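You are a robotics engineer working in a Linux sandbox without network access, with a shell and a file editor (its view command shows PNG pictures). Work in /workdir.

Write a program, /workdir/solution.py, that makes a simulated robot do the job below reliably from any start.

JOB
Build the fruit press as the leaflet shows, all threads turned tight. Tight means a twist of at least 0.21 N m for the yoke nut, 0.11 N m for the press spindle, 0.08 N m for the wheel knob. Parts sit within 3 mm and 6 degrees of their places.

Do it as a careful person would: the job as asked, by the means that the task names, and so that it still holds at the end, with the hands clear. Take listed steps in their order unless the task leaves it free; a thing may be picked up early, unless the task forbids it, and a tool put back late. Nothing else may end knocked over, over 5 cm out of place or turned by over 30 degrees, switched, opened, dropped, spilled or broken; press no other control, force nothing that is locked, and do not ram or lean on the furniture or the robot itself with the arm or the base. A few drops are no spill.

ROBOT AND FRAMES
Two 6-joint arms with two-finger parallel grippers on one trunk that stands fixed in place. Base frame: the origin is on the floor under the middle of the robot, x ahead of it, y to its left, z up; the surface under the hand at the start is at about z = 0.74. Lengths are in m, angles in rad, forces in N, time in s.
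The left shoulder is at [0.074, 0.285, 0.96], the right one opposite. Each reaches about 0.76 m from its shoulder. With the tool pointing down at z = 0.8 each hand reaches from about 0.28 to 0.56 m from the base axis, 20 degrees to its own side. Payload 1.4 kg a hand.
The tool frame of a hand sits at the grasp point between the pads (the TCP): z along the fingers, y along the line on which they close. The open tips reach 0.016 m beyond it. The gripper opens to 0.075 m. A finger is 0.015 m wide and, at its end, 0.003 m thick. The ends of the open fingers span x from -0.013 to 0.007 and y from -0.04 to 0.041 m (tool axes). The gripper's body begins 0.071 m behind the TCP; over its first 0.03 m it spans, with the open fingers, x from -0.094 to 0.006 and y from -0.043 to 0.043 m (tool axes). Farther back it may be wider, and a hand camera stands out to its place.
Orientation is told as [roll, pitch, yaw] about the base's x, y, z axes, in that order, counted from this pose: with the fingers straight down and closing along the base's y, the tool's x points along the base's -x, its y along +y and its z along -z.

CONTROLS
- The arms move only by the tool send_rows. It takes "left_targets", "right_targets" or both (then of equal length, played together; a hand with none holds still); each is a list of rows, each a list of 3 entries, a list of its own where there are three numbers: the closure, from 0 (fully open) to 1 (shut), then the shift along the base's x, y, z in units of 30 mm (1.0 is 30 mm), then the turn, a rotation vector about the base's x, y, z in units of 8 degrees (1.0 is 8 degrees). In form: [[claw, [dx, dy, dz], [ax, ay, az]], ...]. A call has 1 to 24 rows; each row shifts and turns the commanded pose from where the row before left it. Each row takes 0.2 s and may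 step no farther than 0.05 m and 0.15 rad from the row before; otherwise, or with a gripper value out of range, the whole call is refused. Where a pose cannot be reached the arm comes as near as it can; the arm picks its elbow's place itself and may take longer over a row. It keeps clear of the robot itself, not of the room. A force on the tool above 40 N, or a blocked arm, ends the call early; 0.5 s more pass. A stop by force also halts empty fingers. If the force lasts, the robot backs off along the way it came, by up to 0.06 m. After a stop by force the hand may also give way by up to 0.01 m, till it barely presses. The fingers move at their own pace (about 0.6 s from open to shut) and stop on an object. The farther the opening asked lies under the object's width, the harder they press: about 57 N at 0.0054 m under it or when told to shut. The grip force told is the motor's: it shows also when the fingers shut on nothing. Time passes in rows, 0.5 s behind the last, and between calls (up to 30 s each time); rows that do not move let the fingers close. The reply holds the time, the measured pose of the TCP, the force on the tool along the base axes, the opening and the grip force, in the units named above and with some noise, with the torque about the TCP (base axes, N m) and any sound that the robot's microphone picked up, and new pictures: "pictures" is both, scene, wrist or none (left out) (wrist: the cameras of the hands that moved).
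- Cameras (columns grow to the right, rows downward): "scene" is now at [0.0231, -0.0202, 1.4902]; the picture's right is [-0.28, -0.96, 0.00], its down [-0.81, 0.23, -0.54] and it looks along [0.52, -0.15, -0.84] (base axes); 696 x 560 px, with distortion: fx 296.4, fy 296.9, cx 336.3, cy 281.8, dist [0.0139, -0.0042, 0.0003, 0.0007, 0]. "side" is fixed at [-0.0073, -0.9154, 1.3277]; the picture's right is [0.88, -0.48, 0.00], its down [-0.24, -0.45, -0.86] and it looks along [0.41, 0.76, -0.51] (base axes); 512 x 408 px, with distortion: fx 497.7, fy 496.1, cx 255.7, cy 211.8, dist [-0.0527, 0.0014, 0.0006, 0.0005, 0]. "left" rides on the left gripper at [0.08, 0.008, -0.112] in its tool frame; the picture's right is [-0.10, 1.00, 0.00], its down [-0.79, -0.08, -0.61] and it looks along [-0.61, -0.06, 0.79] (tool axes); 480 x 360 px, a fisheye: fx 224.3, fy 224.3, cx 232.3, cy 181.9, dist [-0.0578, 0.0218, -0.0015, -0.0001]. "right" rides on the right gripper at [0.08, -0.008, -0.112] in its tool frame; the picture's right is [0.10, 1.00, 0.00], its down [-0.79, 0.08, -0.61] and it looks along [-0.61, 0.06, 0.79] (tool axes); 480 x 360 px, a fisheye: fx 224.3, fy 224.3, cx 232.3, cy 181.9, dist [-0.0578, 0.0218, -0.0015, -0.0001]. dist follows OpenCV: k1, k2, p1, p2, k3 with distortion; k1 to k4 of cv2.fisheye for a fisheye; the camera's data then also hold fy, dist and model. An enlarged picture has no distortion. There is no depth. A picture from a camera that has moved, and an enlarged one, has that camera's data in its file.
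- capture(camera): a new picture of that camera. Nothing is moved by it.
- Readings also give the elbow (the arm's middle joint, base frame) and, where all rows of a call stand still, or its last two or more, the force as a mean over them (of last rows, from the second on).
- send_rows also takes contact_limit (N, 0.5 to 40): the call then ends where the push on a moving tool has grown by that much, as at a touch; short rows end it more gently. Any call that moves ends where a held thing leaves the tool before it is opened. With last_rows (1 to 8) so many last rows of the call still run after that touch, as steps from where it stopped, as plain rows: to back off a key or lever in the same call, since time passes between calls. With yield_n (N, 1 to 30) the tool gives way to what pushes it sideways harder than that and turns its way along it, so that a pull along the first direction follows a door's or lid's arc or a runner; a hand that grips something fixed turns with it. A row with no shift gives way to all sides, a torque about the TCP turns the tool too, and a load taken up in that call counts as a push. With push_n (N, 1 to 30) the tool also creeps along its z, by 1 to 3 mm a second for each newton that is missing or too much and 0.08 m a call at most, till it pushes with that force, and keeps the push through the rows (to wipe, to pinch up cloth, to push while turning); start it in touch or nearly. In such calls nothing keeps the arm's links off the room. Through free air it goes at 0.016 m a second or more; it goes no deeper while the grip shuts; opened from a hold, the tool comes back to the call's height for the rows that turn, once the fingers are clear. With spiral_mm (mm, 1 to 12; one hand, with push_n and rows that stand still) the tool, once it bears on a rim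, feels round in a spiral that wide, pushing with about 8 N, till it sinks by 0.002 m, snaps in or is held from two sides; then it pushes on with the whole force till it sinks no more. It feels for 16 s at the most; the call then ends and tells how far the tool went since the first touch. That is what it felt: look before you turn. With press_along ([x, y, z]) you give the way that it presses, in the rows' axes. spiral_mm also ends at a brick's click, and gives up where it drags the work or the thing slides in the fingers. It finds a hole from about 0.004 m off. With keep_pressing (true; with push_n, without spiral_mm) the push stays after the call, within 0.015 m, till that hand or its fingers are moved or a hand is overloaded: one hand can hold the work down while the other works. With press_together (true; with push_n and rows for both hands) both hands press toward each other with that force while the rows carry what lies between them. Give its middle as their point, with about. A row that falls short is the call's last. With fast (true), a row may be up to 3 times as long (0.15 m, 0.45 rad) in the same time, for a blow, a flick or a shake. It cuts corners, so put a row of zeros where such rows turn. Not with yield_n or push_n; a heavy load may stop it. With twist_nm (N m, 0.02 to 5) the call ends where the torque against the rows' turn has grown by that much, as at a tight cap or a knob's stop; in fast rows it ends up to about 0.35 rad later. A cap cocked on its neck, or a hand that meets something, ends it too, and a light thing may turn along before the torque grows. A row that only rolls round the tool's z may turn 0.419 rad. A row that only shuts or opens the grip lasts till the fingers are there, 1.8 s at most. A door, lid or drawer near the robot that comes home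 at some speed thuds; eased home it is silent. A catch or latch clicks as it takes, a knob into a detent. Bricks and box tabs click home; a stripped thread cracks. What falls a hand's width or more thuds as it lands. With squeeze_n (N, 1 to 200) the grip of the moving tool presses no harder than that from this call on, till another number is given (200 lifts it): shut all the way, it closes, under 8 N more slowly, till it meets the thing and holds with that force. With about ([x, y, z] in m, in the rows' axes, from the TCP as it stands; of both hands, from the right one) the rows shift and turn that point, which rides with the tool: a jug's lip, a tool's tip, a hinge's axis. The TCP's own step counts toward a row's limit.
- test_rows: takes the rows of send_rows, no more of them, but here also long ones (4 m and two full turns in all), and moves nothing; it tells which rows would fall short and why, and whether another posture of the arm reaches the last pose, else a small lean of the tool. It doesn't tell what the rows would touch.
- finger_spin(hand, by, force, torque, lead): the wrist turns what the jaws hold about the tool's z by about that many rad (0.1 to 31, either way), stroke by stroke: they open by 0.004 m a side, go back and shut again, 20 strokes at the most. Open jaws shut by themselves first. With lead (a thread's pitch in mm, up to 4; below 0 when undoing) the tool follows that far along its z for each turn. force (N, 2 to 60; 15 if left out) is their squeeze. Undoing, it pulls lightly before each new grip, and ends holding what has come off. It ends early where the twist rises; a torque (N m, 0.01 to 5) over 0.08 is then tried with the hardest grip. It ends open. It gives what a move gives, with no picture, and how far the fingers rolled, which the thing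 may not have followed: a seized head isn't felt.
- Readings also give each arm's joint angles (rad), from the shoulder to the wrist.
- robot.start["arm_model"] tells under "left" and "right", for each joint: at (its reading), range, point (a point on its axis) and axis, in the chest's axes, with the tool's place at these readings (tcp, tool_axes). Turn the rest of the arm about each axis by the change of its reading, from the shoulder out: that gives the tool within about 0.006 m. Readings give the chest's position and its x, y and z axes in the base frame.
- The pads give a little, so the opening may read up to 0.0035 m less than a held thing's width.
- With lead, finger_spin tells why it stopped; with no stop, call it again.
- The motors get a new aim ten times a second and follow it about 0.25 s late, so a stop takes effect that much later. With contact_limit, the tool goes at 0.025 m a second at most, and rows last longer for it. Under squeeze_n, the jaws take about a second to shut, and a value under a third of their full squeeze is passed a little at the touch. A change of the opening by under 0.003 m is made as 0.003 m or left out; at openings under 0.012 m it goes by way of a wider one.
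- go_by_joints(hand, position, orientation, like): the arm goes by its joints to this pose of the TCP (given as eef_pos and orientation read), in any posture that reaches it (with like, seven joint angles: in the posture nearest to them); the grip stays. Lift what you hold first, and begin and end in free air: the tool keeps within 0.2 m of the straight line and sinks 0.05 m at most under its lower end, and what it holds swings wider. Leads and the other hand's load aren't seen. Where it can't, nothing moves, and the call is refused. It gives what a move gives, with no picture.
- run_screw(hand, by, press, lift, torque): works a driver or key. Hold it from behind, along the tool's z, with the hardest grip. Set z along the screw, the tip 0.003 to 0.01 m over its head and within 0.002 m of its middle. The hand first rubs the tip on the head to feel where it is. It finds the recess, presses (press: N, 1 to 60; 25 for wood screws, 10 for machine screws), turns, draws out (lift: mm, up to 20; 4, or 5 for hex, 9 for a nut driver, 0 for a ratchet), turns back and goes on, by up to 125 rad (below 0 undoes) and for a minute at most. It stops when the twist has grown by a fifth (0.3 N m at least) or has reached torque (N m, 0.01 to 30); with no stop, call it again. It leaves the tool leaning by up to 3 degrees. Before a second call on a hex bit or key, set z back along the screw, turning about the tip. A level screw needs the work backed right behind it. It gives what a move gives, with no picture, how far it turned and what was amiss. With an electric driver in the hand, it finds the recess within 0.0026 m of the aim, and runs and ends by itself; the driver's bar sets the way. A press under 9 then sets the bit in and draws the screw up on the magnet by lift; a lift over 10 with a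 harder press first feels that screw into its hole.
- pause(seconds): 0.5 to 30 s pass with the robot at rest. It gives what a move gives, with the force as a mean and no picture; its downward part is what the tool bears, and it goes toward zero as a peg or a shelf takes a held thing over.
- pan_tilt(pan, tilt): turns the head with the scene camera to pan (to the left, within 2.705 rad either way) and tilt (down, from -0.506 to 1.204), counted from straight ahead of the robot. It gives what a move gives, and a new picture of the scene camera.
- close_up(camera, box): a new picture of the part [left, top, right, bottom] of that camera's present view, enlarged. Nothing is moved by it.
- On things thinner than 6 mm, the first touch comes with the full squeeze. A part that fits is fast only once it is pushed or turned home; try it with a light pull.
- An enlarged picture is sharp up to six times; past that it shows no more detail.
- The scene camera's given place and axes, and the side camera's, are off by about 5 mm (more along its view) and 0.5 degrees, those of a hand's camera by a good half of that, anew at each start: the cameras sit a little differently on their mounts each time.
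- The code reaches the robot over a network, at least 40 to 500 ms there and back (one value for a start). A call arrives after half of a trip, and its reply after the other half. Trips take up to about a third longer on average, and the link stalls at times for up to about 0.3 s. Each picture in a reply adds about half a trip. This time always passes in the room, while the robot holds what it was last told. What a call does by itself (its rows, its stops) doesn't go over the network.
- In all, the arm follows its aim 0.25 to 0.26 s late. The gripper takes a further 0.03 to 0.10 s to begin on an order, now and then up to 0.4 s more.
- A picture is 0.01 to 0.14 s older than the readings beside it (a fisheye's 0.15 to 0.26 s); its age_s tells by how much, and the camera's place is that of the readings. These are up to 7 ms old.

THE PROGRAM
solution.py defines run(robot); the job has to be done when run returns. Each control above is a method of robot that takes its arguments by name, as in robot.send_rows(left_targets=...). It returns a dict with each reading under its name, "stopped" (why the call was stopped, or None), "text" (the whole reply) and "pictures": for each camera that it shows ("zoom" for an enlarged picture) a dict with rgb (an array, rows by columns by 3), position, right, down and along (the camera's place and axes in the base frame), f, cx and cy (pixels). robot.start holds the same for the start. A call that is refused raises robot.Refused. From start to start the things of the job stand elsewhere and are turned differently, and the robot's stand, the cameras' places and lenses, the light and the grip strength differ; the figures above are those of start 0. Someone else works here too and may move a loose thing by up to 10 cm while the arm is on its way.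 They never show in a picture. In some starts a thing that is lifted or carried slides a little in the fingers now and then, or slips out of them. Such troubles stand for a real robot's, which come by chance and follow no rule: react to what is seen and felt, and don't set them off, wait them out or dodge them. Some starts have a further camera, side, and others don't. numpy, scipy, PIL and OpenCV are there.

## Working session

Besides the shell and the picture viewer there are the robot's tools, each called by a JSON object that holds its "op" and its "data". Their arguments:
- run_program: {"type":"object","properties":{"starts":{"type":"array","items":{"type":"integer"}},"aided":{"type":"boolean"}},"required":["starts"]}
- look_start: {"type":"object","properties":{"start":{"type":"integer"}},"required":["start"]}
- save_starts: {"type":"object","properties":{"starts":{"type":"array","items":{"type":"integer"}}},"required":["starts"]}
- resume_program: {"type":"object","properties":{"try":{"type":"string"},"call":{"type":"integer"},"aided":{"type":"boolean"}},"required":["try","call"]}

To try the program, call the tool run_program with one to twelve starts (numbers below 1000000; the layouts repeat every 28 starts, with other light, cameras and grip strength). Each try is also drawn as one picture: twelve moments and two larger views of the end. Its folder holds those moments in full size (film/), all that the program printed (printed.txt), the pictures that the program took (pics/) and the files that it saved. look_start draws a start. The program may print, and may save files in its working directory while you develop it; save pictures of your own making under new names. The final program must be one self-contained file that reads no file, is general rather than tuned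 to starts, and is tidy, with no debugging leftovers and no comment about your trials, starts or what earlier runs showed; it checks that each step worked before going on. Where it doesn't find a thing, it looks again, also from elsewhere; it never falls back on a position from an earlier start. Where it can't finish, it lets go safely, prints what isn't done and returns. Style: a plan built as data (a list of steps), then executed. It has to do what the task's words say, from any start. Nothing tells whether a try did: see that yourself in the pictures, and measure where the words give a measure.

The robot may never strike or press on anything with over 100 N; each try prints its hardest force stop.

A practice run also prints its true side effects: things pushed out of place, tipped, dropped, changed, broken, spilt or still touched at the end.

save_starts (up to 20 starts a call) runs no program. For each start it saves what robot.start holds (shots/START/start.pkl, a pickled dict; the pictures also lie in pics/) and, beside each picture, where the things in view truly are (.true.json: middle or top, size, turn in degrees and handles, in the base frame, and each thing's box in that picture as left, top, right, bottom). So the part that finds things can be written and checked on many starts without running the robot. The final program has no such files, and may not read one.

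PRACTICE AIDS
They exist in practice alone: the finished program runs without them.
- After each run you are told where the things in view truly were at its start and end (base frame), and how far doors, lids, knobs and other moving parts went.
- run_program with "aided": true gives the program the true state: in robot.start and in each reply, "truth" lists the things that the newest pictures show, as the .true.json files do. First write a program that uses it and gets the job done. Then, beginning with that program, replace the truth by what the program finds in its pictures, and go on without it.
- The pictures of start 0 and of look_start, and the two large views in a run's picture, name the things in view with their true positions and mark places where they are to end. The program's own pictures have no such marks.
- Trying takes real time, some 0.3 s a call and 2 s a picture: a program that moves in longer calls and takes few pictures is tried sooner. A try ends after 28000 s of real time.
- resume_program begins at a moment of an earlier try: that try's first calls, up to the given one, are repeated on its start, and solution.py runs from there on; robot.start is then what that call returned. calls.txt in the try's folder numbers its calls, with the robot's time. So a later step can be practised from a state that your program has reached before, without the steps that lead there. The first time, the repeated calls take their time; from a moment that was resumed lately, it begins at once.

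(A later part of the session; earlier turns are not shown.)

```bash
cd /workdir; ls; ls runs | tail -20; wc -l src/*.py; cat dev/sol_full.py; cat dev/sol_part.py
```

```text
dev
mont.py
pics
runs
shots
solution.py
src
start0
states
v
worlds
035_start2
035_start30
035_start7
036_start28
036_start29
036_start32
036_start34
036_start37
036_start38
036_start40
036_start42
036_start43
036_start45
036_start46
036_start47
037_start31
037_start39
037_start41
037_start44
039_start44
   185 src/a_geometry.py
   194 src/b_solids.py
   134 src/c_parts.py
   290 src/d_vision.py
   111 src/e_survey.py
   395 src/f_world.py
    64 src/g_head.py
   314 src/h_arm.py
   408 src/i_planner.py
   523 src/j_job.py
    55 src/k_plan.py
  2673 total
import sys
sys.path.insert(0,'/workdir/dev')
from drop import *
def run(robot):
    try:
        job,_=begin(robot); plan=make_plan(job.world)
        try:
            for step in plan: job.do(step)
        except Exception: crash()
        job.retire(); save('end'); print([s.text for s in plan if job.left(s)])
    except Exception: crash()
import sys
sys.path.insert(0,'/workdir/dev')
from drop import *
def run(robot):
    try:
        job,_=begin(robot); plan=make_plan(job.world)
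        try:
            for step in plan[:2]: job.do(step)
        except Exception: crash()
        save("end")
    except Exception: crash()
```

```bash
cd /workdir; cat src/j_job.py
```

```text
# ---------------------------------------------------------------- doing the steps

class Missing(Failed):
    """A thing is not where it was thought to be."""

    def __init__(self, thing):
        super().__init__(f'the {thing.name} is not where it was')
        self.thing = thing


class Job:
    PARKED = {'left': np.array([-0.35, -0.3, 0.97, 1.37, 0, 0]), 'right': np.array([0, -0.3, 0.97, 1.37, 0, 0])}
    HOLD_DOUBTS = (doubt((1.5, 0.5, 0.3), (1, 2, 1)), doubt((1.5, 0.7, 3), (2, 6, 2)))      # as taken; after a slide
    HOVER, PRESS, TUG, MOST_MISHAPS = 5 * MM, 3 * MM, 12 * MM, 6
    TORQUE_MARGIN, WRIST_FRICTION = 1.5, 0.1
    PROBES = [(0, 0), (0, 0)] + [radius * heading(2.4 * k)[:2] for k, radius in enumerate(np.sqrt(np.linspace(0.5, 6, 22)))]

    def __init__(self, robot):
        self.world, self.arms = World(), [Arm(robot, hand) for hand in HANDS]
        self.head, self.planner = Head(robot, self.world), Planner(self.world, self.arms)
        self.base_near, self.base_moves = False, 0

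    # ---- getting about

    def go(self, arm, T, opening, exact):
        for _ in range(4):
            with contextlib.suppress(FellShort):
                if route := self.planner.route(arm, T, opening):
                    up, across, down = route
                    if up:
                        arm.follow(up)
                    if opening:
                        arm.set_opening(opening)
                    arm.way_out = down[0]
                    return arm.arrive(across + down[:-1], T) if exact else arm.follow(across + down, exact=False)
                if arm.way_out is None:
                    break
                arm.back_out()
        raise Failed(f'the {arm.hand} arm finds no clear way')

    def travel(self, arm, T, opening=None):
        for other in self.arms:
            if other is not arm:
                self.park(other)
        self.go(arm, T, opening, True)

    def park(self, arm):
        if not arm.parked:
            self.go(arm, arm.calibration.pose_at(self.PARKED[arm.hand]), None, False)
            arm.parked = True

    # ---- looking

    def look(self, arm, wanted=(), points=None, half=100):
        """Takes a picture with the hand's camera and learns from it where the hand, its load and the things are."""
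        view = arm.picture(points, half)
        camera = arm.calibration.freedom(arm.motors, arm.sides)
        view.pose, view.screens = arm.pose @ arm.mount, arm.screens()
        if arm.held:
            self.find_load(arm, view)
            view.screens.append(Item(arm.held.kind.shape, arm.pose @ arm.hold, rides=True))
        fit = self.world.fit(view, camera, wanted)
        if fit:
            mine = fit.columns[camera]
            arm.calibration.learn(arm.sides, camera, fit.amounts[mine], fit.covariance[mine, mine])
            moved, view.pose = arm.pose @ arm.mount @ inv(view.pose), arm.pose @ arm.mount
            for item in view.screens:
                item.pose = moved @ item.pose
        return view

    def find_load(self, arm, view):
        """Measures how the thing in the hand lies there."""
        if arm.emptied:
            raise Blocked(f'the {arm.held.name} has slipped out of the {arm.hand} hand')
        kind, bar = arm.held.kind, 0.0
        pivot = arm.pose @ pose(PAD, ry(np.arctan2(arm.hold[0, 2], arm.hold[2, 2])))
        sight_line = apply(inv(pivot), view.pose[:3, 3])
        ways = np.eye(6)                # it shifts across the line of sight, along the closing line, and downward
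        ways[:3, 0], ways[:3, 2] = np.cross([0, 1, 0], sight_line) / norm(sight_line), pivot[2, :3] * [1, 0, 1]
        for slid, hold in enumerate((arm.first_hold, arm.hold)):
            spread = (ways * self.HOLD_DOUBTS[slid])[:, :5 if kind is STAVE else 6]
            item = Item(kind.shape, arm.pose @ hold, (Freedom(pivot, spread),))
            fit = Fit(view, [item], None, view.screens)
            in_view = fit.count()
            fit.search()
            if item.fits and item.weakest > bar and item.seen > 0.75 * in_view and np.abs(fit.amounts).max() < 3.3:
                arm.hold = inv(arm.pose) @ fit.pose_of(item)
                arm.first_hold = arm.hold if slid else arm.first_hold
                if item.weakest > 0.58:
                    return
            bar = min(item.weakest, 0.5) + 0.12

    def sight(self, arm, thing, points):
        """A look that has to show the thing, or something that rests on it. In the rack, a stave may show faintly."""
        def shows(points, share):
            for link in thing.stack:
                link.loosen(share)
            view = self.look(arm, thing.stack, points)
            if thing.doubt[5] > 20 * DEG:
                self.world.find_turn(thing, view)
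            if thing.kind.flips and thing.trace is not None and not thing.support:
                self.world.find_side(thing, view)
            return (any(other.shown for other in self.world.things if thing in other.stack)
                    or share > 1 and thing.support is self.world.rack and thing.support.shown and not thing.absent)
        if not (shows(points, 0.4) or shows(points, 1.5) or (shows(None, 3) and shows(points, 0.4))):
            raise Missing(thing)

    def calibrate(self, arm):
        """Looks at the things on the arm's side from a few places, which shows the errors of its joints."""
        if arm.calibration.looks >= 2:
            return
        near = sorted(self.world.located(), key=lambda thing: norm(thing.middle - SHOULDER[arm.hand]))
        middle = np.mean([thing.middle for thing in near[:4] + 3 * [self.world.base] if thing.located], 0)
        for side in (0, 0.9, -0.9, 0.4, -0.4):
            T = self.planner.outlook(arm, middle, side)
            if T is not None and arm.calibration.looks < 3:
                self.travel(arm, T, 0.07)
                if not arm.mount_known:
                    arm.find_fingers()
                self.look(arm)
        if arm.calibration.looks < 2:
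            raise Failed(f'the {arm.hand} camera does not show the parts')

    def prepare(self):
        for arm in self.arms:
            arm.find_fingers()
            arm.follow(np.linspace(arm.joints, self.PARKED[arm.hand], 14)[1:], exact=False)
            arm.parked = True
        self.head.survey()
        self.search()
        if not self.world.base.located:
            raise Failed('the press base cannot be found')

    def search(self, views=()):
        """Looks with the hands' cameras for what is missing: from all sides where it got lost, and then around."""
        world, views = self.world, list(views)
        traces = [thing.trace for thing in world.missing() if thing.trace is not None]
        middles = traces or [thing.middle for thing in world.located()]
        grid = sorted((point for point in ground_grid(0.15) if point[0] > 0.15
                       and any(norm(point[:2] - middle[:2]) < 0.25 for middle in middles)),
                      key=lambda point: min([norm(point - trace) for trace in traces], default=point[0]))
        for side, point in [(side, None) for side in (0, 1.2, -1.2, 0.6) if traces] + [(0, point) for point in grid]:
            if not world.missing():
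                return
            if point is None:
                point = np.r_[np.mean([thing.trace for thing in world.missing() if thing.trace is not None] or traces, 0)[:2],
                              TABLE_Z + 0.02]
            side += self.planner.whim * self.planner.chance.uniform(-0.3, 0.3)
            arm = next((arm for arm in sorted(self.arms, key=lambda arm: norm(point - SHOULDER[arm.hand]))
                        if self.planner.outlook(arm, point, side) is not None), None)
            if arm:
                with contextlib.suppress(Failed):
                    self.calibrate(arm)
                    self.travel(arm, self.planner.outlook(arm, point, side), 0.07)
                    self.look(arm)
                    views.append(self.look(arm, (), point[None], 135))
                    world.find_missing(views[:1] + views[1:][-3:])

    def find_again(self, suspect=None):
        """Checks the loose things and the one that a hand has missed, and looks for all that are not where they were.

        One that shows nowhere else is taken to be in its place still, unless it may have fallen over."""
        for arm in self.arms:
            self.park(arm)
        view, gone = self.head.check(suspect.stack if suspect else ())
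        gone |= {suspect} if suspect and suspect.astray else set()
        before = [(thing, thing.support, thing.local) for thing in gone if not thing.astray]
        for thing, middle in [(thing, thing.middle) for thing in gone]:
            thing.lose(middle)
        self.world.find_missing([view])
        self.search([view])
        for thing, support, local in before:
            if thing.local is None and not (support is self.world.rack and thing.absent):
                thing.support, thing.local, thing.astray = support, local, False

    # ---- taking and putting

    def close_in(self, thing, grasp):
        """Brings the open fingers to a thing; gives the pose aimed at, or None where it lies too unlike what was planned."""
        arm, hold = grasp.arm, inv(grasp.pose) @ thing.pose
        self.calibrate(arm)

        def over(height):
            return raised(thing.pose @ inv(hold), height)
        terrain = self.world.terrain()
        high = self.planner.headroom(arm, over(0), grasp.opening, terrain)
        wide, narrow = (self.planner.rise(apply(over(0), hand_clouds(grasp.opening)[0]), terrain, margin) for margin in (15, 6))
        low = min(wide - 5 * MM, max(high, narrow))
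        self.travel(arm, over(max(low, high)), grasp.opening)
        self.look(arm)
        for _ in range(3):
            self.sight(arm, thing, np.vstack([apply(thing.pose, thing.kind.shape.skin[::5]), arm.pose[:3, 3]]))
            change = twist_of(inv(grasp.pose) @ over(0))
            if norm(change[:3]) > 15 * MM or norm(change[3:]) > 7 * DEG or joint_room(arm.joints_for(over(0))) < -0.01:
                return None
            miss = arm.miss(over(low))
            arm.settle(over(low), 0.3 * grasp.gap)
            if miss < 2 * grasp.gap:
                break
        arm.follow(arm.straight(over(0), 8 * MM), still=1)
        arm.resume(0.5)
        arm.settle(over(0), 3 * MM)
        if arm.miss(over(0)) > 4.5 * MM:
            raise Blocked(f'the fingers do not get around the {thing.name}')
        return over(0)

    def reach_for(self, thing, grasp):
        """Shuts the fingers on a thing; gives its pose in the hand, or None as close_in does."""
        arm, T = grasp.arm, self.close_in(thing, grasp)
        if T is None:
            return None
        arm.jaws(0)
        aside = apply(inv(arm.pose) @ T, PAD) - PAD
        if not -4.5 * MM < arm.opening - grasp.width < 2.5 * MM:
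            arm.jaws(grasp.opening)
            raise Missing(thing)
        return shifted(inv(T) @ thing.pose, aside * [1, 0, 1])

    def rake(self, thing, hook, shift):
        """Sets the shut fingers behind an edge of a thing and draws it over the table."""
        arm, T = hook.arm, self.close_in(thing, hook)
        if T is not None:
            arm.follow(arm.straight(shifted(T, shift), 5 * MM), lead=arm.lead_for(arm.joints, -UP), still=1)
            moved = (arm.pose[:3, 3] - T[:3, 3]) * [1, 1, 0]
            thing.put(shifted(thing.pose, moved * (1 - hook.gap / norm(shift))), None, ON_TABLE)
            thing.loosen(3)
            self.let_go(thing, hook)

    def caught(self, arm, T):
        """Whether something holds the load, with the hand at T, against a light tug to and fro along the line of sight."""
        ends = []
        for side in (-1, 1, 0):
            arm.follow(arm.straight(shifted(T, side * self.TUG * heading(yaw_of(T))), 4 * MM), still=1)
            ends.append(arm.pose[:2, 3])
        return norm(ends[1] - ends[0]) < self.TUG

    def put(self, thing, move):
        """Sets the thing in the hand down in its place, feeling it through each gate on the way, and lets go."""
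        arm, grasp, place, shape = move.give.arm, move.give, move.place, thing.kind.shape
        rise = self.planner.rise(apply(place.entry, shape.skin), self.world.terrain())
        gates = [(gate, play) for gate, play in place.gates if gate < rise] or [(0, 5 * MM)]
        deepest = max(7 * MM, 0.14 * norm(shape.skin[:, :2], axis=1).max())

        def over(height, aside=(0, 0)):
            return self.planner.holding(arm, shifted(place.entry @ move.fold, np.r_[aside, height]), grasp)

        def height():
            return (arm.pose @ arm.hold)[2, 3] - place.entry[2, 3]

        def look(height):
            points = apply(place.entry @ move.fold, shape.skin[::5])
            points = np.vstack([points + UP * height, points, apply(arm.pose @ arm.hold, shape.skin[::5])])
            points = np.vstack([points[points[:, 2] < points[:, 2].min() + height + 0.03], arm.pose[:3, 3]])
            if place.support:
                self.sight(arm, place.support.stack[0], points)
            else:
                self.look(arm, (), points)

        def enter(gate, play):
            depth = min(deepest, gate + self.PRESS)
            for attempt, probe in enumerate(self.PROBES):
                aside = np.array(probe) * min(play, 1.2 * MM)
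                if attempt % 3 == 0 and (play < 3 * MM or attempt):
                    arm.settle(over(gate + self.HOVER), 2 * MM)
                    look(gate + self.HOVER)
                arm.come_down(over(gate - depth, aside), depth + 9 * MM)
                if gate < 2 * MM or height() < gate - min(depth - 3.5 * MM, gate / 2):
                    return aside
            raise Failed(f'the {thing.name} does not go in')

        def centre():
            for attempt in range(4):
                if attempt % 2 == 0:
                    look(0)
                off = ((arm.pose @ arm.hold) - place.entry)[:3, 3] * [1, 1, 0]
                if norm(off) < 0.8 * MM:
                    return
                arm.follow(arm.straight(shifted(arm.calibration.pose_at(arm.target), -off * min(0.8, 2 * MM / norm(off)))), still=1)

        top = gates[0][0] + self.HOVER
        high = max(top, self.planner.headroom(arm, over(0), arm.opening, self.world.terrain()))
        self.travel(arm, over(high))
        for attempt in range(4):
            look(height())
            aside = [enter(gate, play) for gate, play in gates][-1]
            for press in (self.PRESS, 3 * self.PRESS):
                if height() > MM or press == self.PRESS:
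                    arm.follow(arm.straight(over(-press, aside), 4 * MM), still=1)
            is_down = height() < (9 if not place.support else 7 if attempt and not place.thread else 2.5) * MM
            if is_down and (not place.thread or gates[0][0] > 0.01 or self.caught(arm, over(-self.PRESS, aside))):
                break
            arm.lift(top + self.HOVER + 3 * self.PRESS, 5 * MM)
        else:
            raise Failed(f'the {thing.name} does not go all the way down')
        if place.support and gates[-1][1] > 1.3 * MM:
            centre()
        T = turned_about(place.entry @ move.fold, place.entry[:3, 3], yaw_of(arm.pose @ arm.hold @ inv(place.entry @ move.fold))
                         ) if place.thread else place.pose @ move.fold
        thing.put(T, place.support, place.slack)
        thing.astray = False
        if thing.kind is SPINDLE and not grasp.firm:
            thing.forget_turn()
        hold, arm.held = arm.hold, None
        if place.thread and tilt_of(grasp.pose) < 25 * DEG:
            self.tighten(thing, place, grasp, T @ inv(hold))
        else:
            self.let_go(thing, grasp)

    def tighten(self, thing, place, grasp, start):
        try:
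            self.screw(thing, place, grasp, start)
        finally:
            self.let_go(thing, grasp)

    def screw(self, thing, place, grasp, start):
        """Turns a thing down its thread till it is tight. The hand holds it at start, and turns back between strokes."""
        arm, thread, axis, first = grasp.arm, place.thread, place.pose[:3, 3], thing.pose
        sweep, travel, flat = self.planner.sweep(arm, start, axis, -1), first[2, 3] - axis[2], np.pi / 3
        angle = behind = 0.0        # how far the hand is turned, and how much farther the thing is

        def sunk(angle):
            return np.clip((angle + behind - np.pi) / (2 * np.pi) * thread.pitch, 0, max(travel, 0))

        def hand_at(angle, lift=0.0):
            return raised(turned_about(start, axis, -angle), lift - sunk(angle))

        def arc(to, step, lift):
            angles = np.linspace(angle, to, int(abs(to - angle) / step) + 2)[1:]
            return list(arm.joints_for(np.array([hand_at(between, lift) for between in angles])))

        snug = False
        while behind < (travel / thread.pitch + 4) * 2 * np.pi:
            before, free = angle, behind > 0 and travel - sunk(sweep) > thread.pitch + MM
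            path = arc(min(sweep, angle + 0.5), 0.05, 0) if snug else arc(
                sweep, 0.41 if free else 0.145, -self.PRESS * (behind < 2 * np.pi))
            try:
                arm.follow(path, exact=False, jaws=0, fast=bool(free),
                           twist_nm=self.TORQUE_MARGIN * thread.torque + self.WRIST_FRICTION)
                stopped = False
            except Blocked:
                stopped = True
            angle = wrap(yaw_of(start @ inv(arm.pose)) - np.pi / 2) + np.pi / 2
            thing.put(raised(turned_about(first, axis, -angle - behind), -sunk(angle)), place.support, place.slack)
            if arm.opening < grasp.width - 5 * MM:
                raise Blocked(f'the fingers have lost the {thing.name}')
            if snug and stopped and angle - before < 0.3:
                thing.tight = True
                thing.forget_turn()
                return
            snug, back = stopped, flat * ((angle + 0.15) // flat)
            if back > 0 and angle > sweep - 0.5:
                start = raised(start, grasp.pose[2, 3] - start[2, 3])
                path = arc(angle - back, 0.41, 6 * MM)
                angle, behind = angle - back, behind + back
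                arm.follow([*path[:-1], *arm.descent(hand_at(angle), 6 * MM)], exact=False, jaws=grasp.opening, fast=True, still=1)
                arm.settle(hand_at(angle), 3 * MM)
        raise Failed(f'the {thing.name} does not get tight')

    def let_go(self, thing, grasp):
        """Opens the hand, lifts it off the thing and looks at that."""
        arm = grasp.arm
        arm.relax()
        arm.jaws(grasp.opening)
        arm.lift(self.planner.rise(apply(arm.pose, hand_clouds(arm.opening)[0]), self.world.terrain(), 15))
        self.sight(arm, thing, apply(thing.pose, thing.kind.shape.skin[::5]))

    def carry(self, thing, move):
        """Makes a move. Where the thing cannot be put in its place, it goes back to where it came from."""
        arm, width = move.take.arm, move.take.width
        hold = self.reach_for(thing, move.take)
        if hold is None:
            return
        origin = next((home for home in self.world.homes(thing) if self.sits(thing, home)), Place(thing.support, thing.local))
        arm.held, arm.held_width, arm.hold, arm.first_hold, thing.local = thing, width, hold, hold, None
        thing.bound, thing.tight = move.place, False
        try:
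            self.put(thing, move)
        except Failed:
            if arm.held and not arm.emptied and tilt_of(origin.pose) < 5 * DEG:
                self.put(thing, Move(move.take, move.take, origin, 0))
            raise

    def go_on_screwing(self, thing, place):
        grasp = self.planner.turning_grasp(thing)
        hold = self.reach_for(thing, grasp)
        if hold is not None:
            self.tighten(thing, place, grasp, thing.pose @ inv(hold))

    # ---- the base

    def bring_base_near(self):
        """One move toward having the base where the hands reach over it."""
        base, self.base_moves = self.world.base, self.base_moves + 1
        for goal, in_way in self.planner.sites() if self.base_moves < 16 else ():
            grasp = self.planner.pull(goal, in_way)
            if grasp and not in_way:
                return self.pull(grasp, goal[:3, 3] - base.pose[:3, 3])
            way = [(BASE.shape, blend(base.pose, goal, share)) for share in np.linspace(0, 1, 7)]
            if move := grasp and self.planner.move_aside(in_way[0], way, goal[:3, 3]):
                return self.carry(in_way[0], move)
        self.base_near = True

    def pull(self, grasp, shift):
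        """Drags the base by its rim, with a pull that grows till it follows."""
        arm, base = grasp.arm, self.world.base
        if self.reach_for(base, grasp) is None:
            return
        start, before, way = arm.pose, base.pose, shift / norm(shift)
        force, most, done = 4.0, 22.0, [0.0]
        while done[-1] < norm(shift) - 5 * MM and len(done) < 50 and most > 8:
            aim = min(done[-1] + 0.015, norm(shift))
            joints = arm.joints_for(shifted(start, way * aim))
            try:
                arm.follow([joints], lead=arm.lead_for(joints, way * force + UP * 4), still=1)
            except Blocked:
                most = force - 1.5
            moved = arm.pose[:3, 3] - start[:3, 3]
            base.put(shifted(before, moved * [1, 1, 0]), None, ON_TABLE)
            done.append(moved @ way)
            force = min(most, force + (aim - done[-1] - 2 * MM) * 130)
            if moved[2] > 3.5 * MM or force == most and done[-1] < done[-5:][0] + 3 * MM:
                break
        base.loosen(2)
        self.let_go(base, grasp)
        if (base.pose - before)[:3, 3] @ way < min(0.3 * norm(shift), 0.02):
            raise Blocked('the press base does not follow')

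    # ---- the steps

    def sits(self, thing, place):
        if not thing.located or thing.support is not place.support:
            return False
        off = inv(place.local) @ thing.local
        askew = abs(wrap(yaw_of(off), 2 * np.pi / thing.kind.folds)) if thing.kind.looks and not place.thread else 0
        return norm(off[:3, 3] * [1, 1, 0.7 if place.thread else 1]) < 2.8 * MM and max(tilt_of(off), askew) < 5.5 * DEG

    @staticmethod
    def on_thread(thing, place):
        if not (place.thread and thing.support is place.support):
            return False
        off = inv(place.local) @ thing.local
        return norm(off[:2, 3]) < 4 * MM and off[2, 3] < place.thread.travel + 2 * MM

    def left(self, step):
        """The things of a step that are not yet as it wants them."""
        if not step.places:
            return [] if self.base_near else step.things
        return [thing for thing in step.things
                if not any(self.sits(thing, place) and (thing.tight or not place.thread) for place in step.places)]

    def advance(self, thing, step):
        """Makes the next move that brings a thing on."""
        if not thing.located:
            raise Missing(thing)
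        free = [place for place in step.places if not any(
            self.sits(other, place) or self.on_thread(other, place) for other in step.things if other is not thing)]
        started = [place for place in free if self.on_thread(thing, place)]
        rivals = [other for other in self.left(step) if other.located and other is not thing and not other.astray
                  and not any(self.on_thread(other, place) for place in step.places)]
        if not step.places:
            self.bring_base_near()
        elif started:
            self.go_on_screwing(thing, started[0])
        elif move := self.planner.move(thing, free, rivals):
            self.carry(thing, move)
        else:
            self.rake(thing, *self.planner.rake(thing))

    def empty_hands(self):
        """Lowers what a hand still holds onto whatever is under it, and lets go."""
        for arm in self.arms:
            if arm.held:
                thing, terrain = arm.held, self.world.terrain()
                if not arm.emptied:
                    with contextlib.suppress(Failed):
                        drop = terrain.above(apply(arm.pose, arm.cloud()), 1).min()
                        arm.follow(arm.straight(raised(arm.pose, -max(drop, 0)), 8 * MM), still=1)
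                thing.lose(apply(arm.pose @ arm.hold, thing.kind.shape.centre))
                arm.held = None
                arm.relax()
                arm.jaws(arm.held_width + 8 * MM)
                arm.lift(0.04)

    def recover(self, mishap):
        """Gets the hands empty and finds out where the things are that the mishap has put in doubt."""
        self.empty_hands()
        if isinstance(mishap, Missing) and mishap.thing.located:
            self.find_again(mishap.thing)
        elif isinstance(mishap, Missing):
            self.world.suspect_elsewhere(mishap.thing.stack[0])
            self.find_again()
        elif any(thing.trace is not None for thing in self.world.missing()):
            self.find_again()

    def do(self, step):
        """Does a step, and goes on till it has seen it done. A thing that gives trouble waits for the others."""
        order = sorted(step.things, key=lambda thing: norm(thing.middle - self.world.base.middle) if thing.located else 1)
        mishaps, mishap, thing = dict.fromkeys(order, 0), None, order[0]
        for _ in range(14 + 6 * len(order)):
            try:
                if mishap:
                    self.recover(mishap)
                mishap, left = None, self.left(step)
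                if not left:
                    return
                thing = min(left, key=lambda thing: (mishaps[thing] + self.world.buried(thing), order.index(thing)))
                self.planner.whim = min(0.7 * mishaps[thing], 2.5)
                self.advance(thing, step)
            except Failed as trouble:
                mishap = trouble
                mishaps[thing] += 1
                self.base_near |= mishaps[thing] > 3        # it will have to do where it stands
                if mishaps[thing] > self.MOST_MISHAPS:
                    raise
        raise Failed(f'too many attempts to {step.text}')

    def retire(self):
        """Gets the hands empty and clear."""
        for action in (self.empty_hands, *(lambda arm=arm: self.park(arm) for arm in self.arms)):
            with contextlib.suppress(Failed, self.head.robot.Refused):
                action()
```

```bash
cd /workdir; cat src/i_planner.py src/k_plan.py
```

```text
# ---------------------------------------------------------------- planning moves

@dataclass
class Thread:
    torque: float               # N m that count as tight
    travel: float               # from where it starts to where it is tight
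    pitch: float


@dataclass(eq=False)
class Place:
    """Where a thing is to go."""
    support: Thing              # None for the table
    local: np.ndarray           # the pose there
    gates: tuple = ()           # where the thing enters something on its way down: height over the place, and play
    thread: Thread = None

    @property
    def pose(self):
        return self.support.pose @ self.local if self.support else self.local

    @property
    def slack(self):
        play = min([play for _, play in self.gates], default=0) / MM
        if self.thread:
            return doubt((0.4, 0.4, 2), (0.7, 0.7, 2))
        return doubt((play / 2, play / 2, 0.4), (1.5, 1.5, 1)) if self.support else ON_TABLE

    @property
    def entry(self):
        """Where the thing is set down; a threaded one goes on from there by turning."""
        return raised(self.pose, self.thread.travel if self.thread else 0)


@dataclass
class Grasp:
    arm: Arm
    pose: np.ndarray            # of the hand
    turn: float                 # of the pinch about the thing's z, a multiple of its fold
    width: float                # of the thing between the pads
    opening: float              # of the fingers on their way in and out
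    gap: float                  # the room that they have then
    cost: float
    firm: bool                  # or a makeshift


@dataclass
class Move:
    take: Grasp
    give: Grasp
    place: Place
    cost: float

    @property
    def fold(self):
        """How the thing will be turned in its place."""
        return at(R=rz(self.give.turn - self.take.turn))


def cheapest(options):
    return min(filter(None, options), key=lambda option: option.cost, default=None)


def turned_about(T, centre, angle):
    """The pose T, turned about the upright through the centre."""
    return pose(centre, rz(angle)) @ pose(-centre) @ T


class Planner:
    TILTS = np.arange(-180, 180, 10) * DEG                  # of the hand on a thing, about the closing line
    GAPS = ((10 * MM, 0.0), (6 * MM, 0.4), (3.5 * MM, 1.5))     # and their costs
    TRAVEL_HEIGHTS = (0.11, 0.05)                           # of an empty hand, and of a load
    LEAST_ROOM, MOST_LEAN, SPARE_HEIGHT = 0.03, 72 * DEG, 0.016
    HANDOVER_COST, WOBBLE_COST = 3.0, 12.0
    TUCKED, WELL_BENT = np.array([-0.15, 1.2, 1.35, 0.0]), 0.8      # the joints between azimuth and roll; the elbow

    def __init__(self, world, arms):
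        self.world, self.arms = world, arms
        self.whim, self.chance = 0.0, np.random.default_rng(0)      # after a mishap, whim makes it try another way

    @staticmethod
    def arm_clear(arm, joints, terrain):
        _, points, axes = chain(arm.hand, joints)
        elbow, knuckle, wrist = points[2:5]
        motor = wrist + np.outer((0, 0.035, 0.07), axes[4])
        return terrain.clear(np.vstack([np.linspace(elbow, knuckle, 7)[2:], motor]), 45)

    def hand_fits(self, arm, T, opening, terrain, rise=0.0):
        tips, rest = hand_clouds(opening)
        return (terrain.clear(apply(T, tips), 2, 0.5) and terrain.clear(apply(T, rest), 4, 2)
                and self.arm_clear(arm, arm.joints_for(T), terrain)
                and all(clears_robot(arm.hand, arm.joints_for(raised(T, height)), opening) for height in {0.0, rise}))

    @staticmethod
    def rise(points, terrain, margin=8):
        """How far the points have to be lifted to be clear of everything."""
        return max(0.0, margin * MM - terrain.above(points, margin).min())

    def headroom(self, arm, T, opening, terrain):
        """How high over T the hand is well clear of everything, as far as it reaches."""
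        heights = np.linspace(0, self.rise(apply(T, arm.cloud(opening)), terrain, 15), 24)
        line = arm.joints_for(np.array([raised(T, height) for height in heights[1:]]))
        return heights[np.argmin([joint_room(joints) >= 0.02 and clears_robot(arm.hand, joints, opening)
                                  for joints in line] + [False])]

    @staticmethod
    def holding(arm, T, grasp):
        """The pose of the hand at which the thing in it is at T; a round thing may be turned any way."""
        turn = 0 if arm.held.kind.looks else yaw_of(inv(T) @ grasp.pose @ arm.hold)
        return T @ at(R=rz(turn)) @ inv(arm.hold)

    def sweep(self, arm, T, centre, way, limit=3.3):
        """How far the hand can turn from T about the upright through the centre, that way round."""
        angles = np.arange(0.1, limit, 0.1)
        room = joint_room(arm.joints_for(np.array([turned_about(T, centre, way * angle) for angle in angles])))
        return 0.1 * np.argmax(np.r_[room, -1] < self.LEAST_ROOM)

    @functools.lru_cache(maxsize=32)
    def styles(self, kind):
        """The ways to hold a thing: the hand's pose on it, the width between the pads, and 0 or a makeshift's cost."""
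        return tuple(zip(*((frame @ at(R=rz(flip) @ ry(-tilt)) @ pose(-PAD), width,
                            (index >= len(kind.pinches)) * (1 + 0.15 * index))
                           for index, (frame, width) in enumerate(kind.pinches + kind.makeshifts)
                           for flip in ((0, np.pi) if kind.looks else (0,)) for tilt in self.TILTS)))

    def grasps(self, kind, T, terrain, rise, threaded=False, only=None):
        """For each arm and way to hold a thing at T, the best grasp from which the hand can rise that far."""
        holds, widths, penalties = self.styles(kind)
        poses = T @ np.array(around(kind.folds, at()))[:, None] @ np.array(holds)
        folds, styles = np.nonzero(poses[..., 2, 2] > np.cos(self.MOST_LEAN))
        poses, found = poses[folds, styles], {}
        for arm in self.arms:
            joints = arm.joints_for(poses)
            room, spare = (np.minimum(joint_room(joints), joint_room(arm.joints_for(pose(UP * height) @ poses)))
                           for height in (rise, rise + self.SPARE_HEIGHT))
            leans = (np.arccos(poses[:, 2, 2].clip(max=1)) / (25 * DEG)) ** 2
            costs = 3 * leans if threaded else leans + 0.1 * joints[:, 5] ** 2
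            costs += sum(0.15 / (free.clip(0, 0.5) + 0.05) for free in (room, spare)) + np.array(penalties)[styles]
            costs += self.whim * self.chance.random(costs.shape)
            for index in sorted(np.flatnonzero(room > self.LEAST_ROOM), key=costs.item):
                hand, cost, style = poses[index], costs[index], styles[index]
                best, width = found.get((arm, style)), widths[style]
                if (best and best.cost <= cost) or (only is not None and (arm, style) not in only):
                    continue
                if threaded:
                    stroke = self.sweep(arm, hand, T[:3, 3], -1)
                    cost += 3.3 - stroke if stroke >= 1.2 else np.inf
                for gap, more in self.GAPS:
                    turn, opening = 2 * np.pi * folds[index] / kind.folds, width + 2 * gap
                    if cost + more < (best.cost if best else np.inf) and self.hand_fits(arm, hand, opening, terrain, rise):
                        found[arm, style] = Grasp(arm, hand, turn, width, opening, gap, cost + more, not penalties[style])
                        break
        return found

    def grasps_at(self, thing, T, without, threaded=False, only=None):
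        """The grasps on a thing at T, given the terrain without it."""
        shape = thing.kind.shape
        rise = self.rise(apply(T, shape.skin), without)
        return self.grasps(thing.kind, T, Terrain(without.heights, [(shape, T)]), rise, threaded, only)

    def turning_grasp(self, thing):
        grasp = cheapest(self.grasps_at(thing, thing.pose, self.world.terrain([thing]), True).values())
        if not grasp:
            raise Failed(f'no hand gets at the {thing.name}')
        return grasp

    @staticmethod
    def pair(takes, gives, place):
        return cheapest(Move(take, gives[key], place, take.cost + gives[key].cost)
                        for key, take in takes.items() if key in gives)

    def stops(self, thing, without, spacing=0.045, R=np.eye(3)):
        """Free places where a thing can lie for a while, turned by R."""
        shape, spots = thing.kind.shape, ground_grid(spacing)
        spots = spots[self.world.room_around(spots) > 0.05]
        turns = np.arange(8 if abs(R[2, 2]) < 0.9 else 4 if thing.kind.folds == 2 else 1) * np.pi / 4
        rest, skin = shape.lying(R), shape.skin[::3]
        places = [Place(None, flat(x, y, turn) @ rest) for x, y, _ in spots for turn in turns]
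        return [place for place in places if without.clear(points := apply(place.pose, skin), 18, -1)
                and without.clear(points, 45, -100) and self.world.room_around(points).min() > 0.025]

    def stopovers(self, thing, without, first, last):
        """Groups of stops on a thing's way from the first arm to the last; each group may lead on to those before it."""
        def handy_for(arms, R=np.eye(3)):
            return sorted(self.stops(thing, without, R=R), key=lambda stop: max(
                abs(norm(stop.pose[:2, 3] - SHOULDER[arm.hand][:2]) - 0.36) for arm in arms))
        yield [home for home in self.world.homes(thing)
               if without.clear(apply(home.pose, thing.kind.shape.skin * 0.8), 0, -3)] + handy_for([first, last])[:16]
        for R in thing.kind.rests if tilt_of(thing.pose) > 20 * DEG else ():
            yield handy_for([first], R)[:48]
        yield handy_for([first])[:50]

    def choose_end(self, stave):
        """Of a stave that lies, either end may become the top: takes the one that is easier to get at."""
        def cost(T):
            takes = self.grasps_at(stave, T, without).values()
            return min([take.cost + (tilt_of(inv(T) @ take.pose) / (25 * DEG)) ** 2 for take in takes], default=np.inf)
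        without = self.world.terrain([stave])
        stave.local = min(stave.local, stave.local @ at(z=STAVE_LENGTH, R=ry(np.pi)), key=cost)

    def fairest(self, takes, gives, rivals):
        """The straight move to one of the places that is best, counting how hard it makes it for the rivals."""
        def moves(takes):
            return [self.pair(takes, gives[place], place) for place in gives]

        def in_all(column):
            rest = np.delete(costs, column, 1)
            return mine[column].cost + rest[linear_sum_assignment(rest)].sum()
        mine, terrain = moves(takes), self.world.terrain()
        costs = np.reshape([min(move.cost if move else np.inf, self.WOBBLE_COST) for rival in rivals
                            for move in moves(self.grasps(rival.kind, rival.pose, terrain, 0.025))], (-1, len(mine)))
        return mine[min(np.flatnonzero(mine), key=in_all, default=0)]

    def move(self, thing, places, rivals=()):
        """The next move that brings a thing to one of the places, straight or by a stop where it is taken anew; or None."""
        if thing.kind is STAVE and not thing.support:
            self.choose_end(thing)
        without = self.world.terrain([thing])
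        takes = self.grasps_at(thing, thing.pose, without)
        gives = {place: {key: grasp for key, grasp in self.grasps_at(thing, place.entry, without, bool(place.thread)).items()
                         if grasp.firm} for place in places}
        ends = [grasp for grasps in gives.values() for grasp in grasps.values()]
        if not ends:
            raise Failed(f'no hand gets at the place of the {thing.name}')
        if not takes:
            return None
        best = self.fairest(takes, gives, rivals)
        take, give = cheapest(takes.values()), cheapest(ends)
        if best and best.cost < take.cost + give.cost + self.HANDOVER_COST + 1.5:
            return best
        onward = [(grasps, 0.0) for grasps in gives.values()]       # grasps at a stop, and the cost of the way on
        for stops in self.stopovers(thing, without, take.arm, give.arm):
            for stop in stops:
                there = self.grasps_at(thing, stop.pose, without)
                rest = min([there[key].cost + grasps[key].cost + more for grasps, more in onward
                            for key in there.keys() & grasps.keys()], default=None)
                if rest is not None:
                    wobbly = thing.kind.topples and stop.support is None and tilt_of(stop.pose) < 20 * DEG
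                    onward.append((there, rest + self.HANDOVER_COST + self.WOBBLE_COST * wobbly))
                    if first := self.pair(takes, there, stop):
                        first.cost += onward[-1][1]
                        best = cheapest([best, first])
            if best:
                break
        return best

    def hooks(self, thing, way, terrain):
        """Ways to set the shut fingers behind an edge of a thing so that they can draw it that way, the best first."""
        shape, opening, gap, found = thing.kind.shape, 2 * MM, 4 * MM, []
        alone, (tips, rest) = Terrain(0 * terrain.heights, [(shape, thing.pose)]), hand_clouds(opening)
        spots = thing.middle - np.outer(np.arange(-shape.radius, shape.radius + 0.04, MM), way)
        for arm, roll, lean in itertools.product(self.arms, (0, 90 * DEG, -90 * DEG), np.arange(0, 66, 4) * DEG):
            R = rz(bearing(thing.middle - SHOULDER[arm.hand])) @ ry(-lean) @ rz(roll)
            if lean > 30 * DEG and way @ heading(bearing(SHOULDER[arm.hand] - thing.middle)) < 0.9:
                continue
            ends = tips @ R.T
            starts = spots - ends[ends[:, 2] < ends[:, 2].min() + 0.5 * MM].mean(0)
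            rises = -alone.above(starts[:, None] + np.vstack([tips, rest[rest[:, 2] < 0.03]]) @ R.T, 0).min(1)
            depths = np.maximum.accumulate(rises) - rises
            for depth in np.array([9, 6, 4, 2.5, 1.5]) * MM:
                first = np.argmax(depths >= depth)
                if not first or first + 3 >= len(spots):
                    continue
                T = pose(starts[first + (3 if depth > 3 * MM else 0)] + UP * rises[first], R)
                joints = arm.joints_for(np.array([T, raised(T, depth + self.SPARE_HEIGHT)]))
                room = joint_room(joints).min()
                if room > 0 and terrain.clear(apply(T, rest), 2, 0) and self.arm_clear(arm, joints[0], terrain):
                    cost = (lean / (25 * DEG)) ** 2 + 30 * MM / depth + 0.3 / (min(room, 0.5) + 0.05)
                    found.append(Grasp(arm, T, 0, 0, opening, gap, cost + self.whim * self.chance.random(), False))
        return sorted(found, key=lambda hook: hook.cost)

    def rake(self, thing):
        """A hook and a shift that draw a thing over the table to where it is easier to take."""
        def trouble(shift):
            takes = self.grasps_at(thing, shifted(thing.pose, shift), without).values()
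            return min([take.cost + 3 * (not take.firm) for take in takes], default=50) + 25 * norm(shift)

        def passes(hook, shift):
            return all(joint_room(hook.arm.joints_for(T)) > 0 and self.hand_fits(hook.arm, T, hook.opening, without)
                       for T in (shifted(hook.pose, share * shift) for share in shares))
        without, skin = self.world.terrain([thing]), apply(thing.pose, thing.kind.shape.skin[::3])
        homeward = bearing(min((shoulder - thing.middle for shoulder in SHOULDER.values()), key=norm))
        options, shares = [], np.linspace(0, 1, 6)
        for aside in np.r_[15, -15, -150:181:30] * DEG if skin[:, 2].max() < TABLE_Z + 0.03 else ():
            hooks = self.hooks(thing, heading(homeward + aside), self.world.terrain())[:12]
            for shift in np.outer((0.025, 0.05, 0.075, 0.1), heading(homeward + aside)):
                if (self.world.room_around(thing.middle + shift) < min(0.03, self.world.room_around(thing.middle))
                        or not all(without.clear(skin + share * shift, 2, -2) for share in shares[1:])):
                    break
                hook = next((hook for hook in hooks if passes(hook, shift)), None)
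                options += [(trouble(shift) + hook.cost + 3 * abs(aside), hook, shift)] if hook else []
        if not options:
            raise Failed(f'no hand gets the {thing.name} to its place')
        return min(options, key=lambda option: option[0])[1:]

    def move_aside(self, thing, keep_free, goal):
        """A move that takes a thing off the ground that these shapes cover, to where it is handy for the goal."""
        without = self.world.terrain([thing])
        takes = self.grasps_at(thing, thing.pose, without)
        shoulder = min(SHOULDER.values(), key=lambda shoulder: norm(shoulder - goal))
        stops = sorted(self.stops(thing, Terrain(without.heights, keep_free), 0.025),
                       key=lambda stop: abs(norm(stop.pose[:2, 3] - shoulder[:2]) - 0.33)
                       + 0.3 * norm(stop.pose[:3, 3] - thing.pose[:3, 3]))
        after = Terrain(without.heights, keep_free[-1:])
        for stop in stops:
            move = self.pair(takes, self.grasps_at(thing, stop.pose, after, only=takes), stop)
            if move and move.cost < cheapest(takes.values()).cost + 4:
                return move
        return None

    def sites(self):
        """Where to pull the base so that the hands reach over it better, and what lies in the way; the best first."""
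        world = self.world
        start, outline = world.base.pose, apply(world.base.pose, BASE.shape.cloud(8 * MM)) * [1, 1, 0] + UP * TABLE_Z
        near_rack = min(HANDS, key=lambda hand: norm(SHOULDER[hand] - world.rack.middle))
        loose = [thing for thing in world.located([world.base, world.rack, world.holder])]
        fixed = world.terrain([world.base, *loose], walls=False)
        skins = {thing: apply(thing.pose, thing.kind.shape.skin[::3]) * [1, 1, 0] + UP * TABLE_Z for thing in loose}
        footprint = Terrain(0 * world.floor, [(BASE.shape, start)])

        def reach_cost(point):
            away = {hand: norm(point[:2] - SHOULDER[hand][:2]) for hand in HANDS}
            return 40 * max(0, min(away.values()) - 0.385) + 15 * max(0, away[near_rack] - 0.41)
        found = []
        for angle in yaw_of(start) + np.r_[30:151:5, 210:331:5] * DEG:
            in_way, best = set(), (reach_cost(start[:3, 3]) - 0.4, None, [])
            for shift in np.outer(np.arange(0.01, 0.3, 0.01), heading(angle)):
                if world.room_around(start[:3, 3] + shift) < 0.07 or not fixed.clear(outline + shift, 15, -1):
                    break
                in_way |= {thing for thing in loose if not footprint.clear(skins[thing] - shift, 15, -1)}
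                cost = reach_cost(start[:3, 3] + shift) + 2 * norm(shift) + sum(
                    0.1 + 10 * thing.kind.shape.radius for thing in in_way)
                if cost < best[0]:
                    best = (cost, shifted(start, shift), [thing for thing in loose if thing in in_way])
            found.append(best)
        return [(goal, in_way) for _, goal, in_way in sorted(found, key=lambda site: site[0]) if goal is not None]

    def pull(self, goal, in_way):
        """A grasp on the base's rim, on the side toward the goal, for when nothing is in the way any longer; or None."""
        base, options = self.world.base, []
        before, after = self.world.terrain(in_way), self.world.terrain([base, *in_way], [(BASE.shape, goal)])
        shift = goal[:3, 3] - base.pose[:3, 3]
        for (frame, width), side in itertools.product(BASE.pinches, around(2, at())):
            askew = abs(wrap(bearing(apply(base.pose @ side, frame[:3, 3]) - base.pose[:3, 3]) - bearing(shift)))
            if askew < 16 * DEG:
                rim = Kind('rim', BASE.shape, (), 1, 1, ((side @ frame, width),))
                move = self.pair(self.grasps(rim, base.pose, before, 0.03), self.grasps(rim, goal, after, 0.03), None)
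                options += [(move.cost + 10 * askew, move.take)] if move else []
        return min(options, key=lambda option: option[0], default=(0, None))[1]

    def outlook(self, arm, point, side=0.0):
        """A pose well over everything from which the hand's camera looks at the point, turned about that far aside."""
        terrain, cloud = self.world.terrain(), np.vstack(hand_clouds(WIDEST))
        turns = sorted(np.arange(-180, 180, 20) * DEG, key=lambda turn: abs(turn - side))
        for turn, height, tilt in itertools.product(turns, (0.22, 0.17, 0.26), (0, 20 * DEG, -20 * DEG)):
            R = rz(bearing(point - SHOULDER[arm.hand]) + turn) @ ry(-tilt)
            ray = R @ arm.mount[:3, 2]
            T = pose(point + ray * height / ray[2], R)
            joints = arm.joints_for(T)
            if (joint_room(joints) > 0.1 and terrain.clear(apply(T, cloud), 45 if arm.calibration.looks < 2 else 20)
                    and self.arm_clear(arm, joints, terrain) and clears_robot(arm.hand, joints, WIDEST)):
                return T
        return None

    def route(self, arm, T, opening=None):
        """Three runs of joint angles that lead to T: straight up, across above everything, straight down; or None."""
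        terrain, begin = self.world.terrain(), arm.calibration.pose_at(arm.target)
        opening = opening or arm.opening
        cloud = arm.cloud(opening)
        if joint_room(arm.joints_for(T)) < -0.03:
            raise Failed(f'the {arm.hand} arm does not reach that far')
        far = norm(T[:2, 3] - begin[:2, 3]) > 0.05

        def upward(end, cloud, margin, spare):
            points = apply(end, cloud)
            needed = self.rise(points, terrain, margin)
            wanted = max(needed + spare, far * (TABLE_Z + self.TRAVEL_HEIGHTS[bool(arm.held)] - points[:, 2].min()))
            line = np.array(arm.line_up(end, wanted, 2 * MM))
            heights = np.array([arm.calibration.pose_at(joints)[2, 3] for joints in line]) - end[2, 3]
            free = np.cumprod([clears_robot(arm.hand, joints, opening) for joints in line]) & (joint_room(line) > 0.08)
            height = heights[(free > 0) | (heights < needed + MM)].max()
            return arm.line_up(end, max(height - 0.1 * MM, 0), 0.02) if height >= needed - 2 * MM else None

        def across(corners, margin):
            path = []
            for a, b in zip(corners, corners[1:]):
                ends = [forward(arm.hand, joints) for joints in (a, (a + b) / 2, b)]
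                steps = [twist_of(inv(A) @ B) for A, B in zip(ends, ends[1:])]
                count = int(sum(max(norm(step[:3]) / 0.042, norm(step[3:]) / 0.13) for step in steps)) + 1
                fine = np.linspace(a, b, 3 * count + 1)[1:] if norm(b - a) else []
                if not all(terrain.clear(apply(arm.calibration.pose_at(joints), cloud), margin, margin - 2)
                           and self.arm_clear(arm, joints, terrain)
                           and (margin < 5 or clears_robot(arm.hand, joints, opening)) for joints in fine):
                    return None
                path += list(fine[2::3])
            return path

        for margin, spare in itertools.product((15, 8, 3), (0.0, 0.05, 0.11, 0.2)):
            up, down = upward(begin, arm.cloud(), margin, spare), upward(T, cloud, margin, spare)
            for share in (0, 0.2, 0.4, 0.7, 1) if up and down else ():
                corners = [end + BENDING * far * max(0, self.WELL_BENT - end[2]) for end in (up[-1], down[-1])]
                corners = [end + share * (np.r_[end[0], self.TUCKED, end[5]] - end) for end in corners]
                path = across([up[-1], *corners, down[-1]], margin)
                if path is not None:
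                    return up[1:], path, down[::-1]
        return None


# ---------------------------------------------------------------- the plan

@dataclass
class Step:
    text: str
    things: list
    places: list                # each thing goes to one of these that is still free; with none, to within reach


def make_plan(world):
    """The steps of the leaflet, in its order."""
    def places(support, poses, gates_mm, thread=None):
        return [Place(support, local, tuple(np.array(gates_mm) * MM), thread) for local in poses]
    base, sieve, spindle = world.base, world.sieve, world.spindle
    pocket_depth, cap_top = SIEVE_TOP - SIEVE_FLOOR, DISH_FLOOR + SIEVE_FLOOR + BLOCK_TOP - CAP_SOCKET + CAP_HEIGHT
    pockets = places(sieve, around(10, at(STAVE_RING, z=SIEVE_FLOOR)), [(STAVE_LENGTH, 4), (pocket_depth, 1)])
    studs = places(base, around(2, at(POST_X, z=NUT_SEAT)), [(NUT_LEAD_IN, 1.2)],
                   Thread(0.21, (STUD_TOP - NUT_LEAD_IN - NUT_SEAT) * MM, 1.5 * MM))
    spindle_thread = Thread(0.11, (POST_SHOULDER + BUSH_TOP - THREAD_FOOT - SPINDLE_LEAD_IN - cap_top) * MM, 4 * MM)
    knob_thread = Thread(0.08, (SPINDLE_TOP - KNOB_LEAD_IN - HEX_TOP - WHEEL_TOP) * MM, 1.25 * MM)
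    return [
        Step('stand the base where the hands reach over it', [base], []),
        Step('lay the sieve in the dish', [sieve], places(base, [at(z=DISH_FLOOR)], [(4.1, 1.5)])),
        Step('stand the ten staves in the pockets', world.staves, pockets),
        Step('set the hoop over the staves', [world.hoop],
             places(sieve, [at(z=SIEVE_FLOOR + STAVE_LENGTH - HOOP_SKIRT)], [(HOOP_SKIRT, 1.5)])),
        Step('lower the block into the basket', [world.block],
             places(sieve, [at(z=SIEVE_FLOOR)], [(STAVE_LENGTH + 3, 3), (pocket_depth, 2.5)])),
        Step('set the cap on the block', [world.cap],
             places(world.block, [at(z=BLOCK_TOP - CAP_SOCKET)], [(CAP_SOCKET, 1)])),
        Step('lay the yoke on the posts', [world.yoke],
             places(base, [at(z=POST_SHOULDER)], [(STUD_TOP - POST_SHOULDER, 0.6)])),
        Step('screw the two nuts tight', world.nuts, studs),
        Step('screw the spindle down tight', [spindle],
             places(base, [at(z=cap_top)], [(THREAD_FOOT + SPINDLE_LEAD_IN, 1)], spindle_thread)),
        Step('set the wheel on the spindle', [world.wheel],
             places(spindle, [at(z=HEX_TOP)], [(SPINDLE_TOP - HEX_TOP, 2.5), (SQUARE_TOP - HEX_TOP, 0.6)])),
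        Step('screw the knob tight', [world.knob],
             places(spindle, [at(z=HEX_TOP + WHEEL_TOP)], [(KNOB_LEAD_IN, 1.2)], knob_thread))]


def run(robot):
    job = Job(robot)
    plan = make_plan(job.world)
    try:
        job.prepare()
        for step in plan:
            job.do(step)
    except Exception as trouble:
        print(f'Stopped: {trouble}.')
    job.retire()
    undone = [step.text for step in plan if job.left(step)]
    print('Not done: ' + '; '.join(undone) if undone else 'The press is built.')
```

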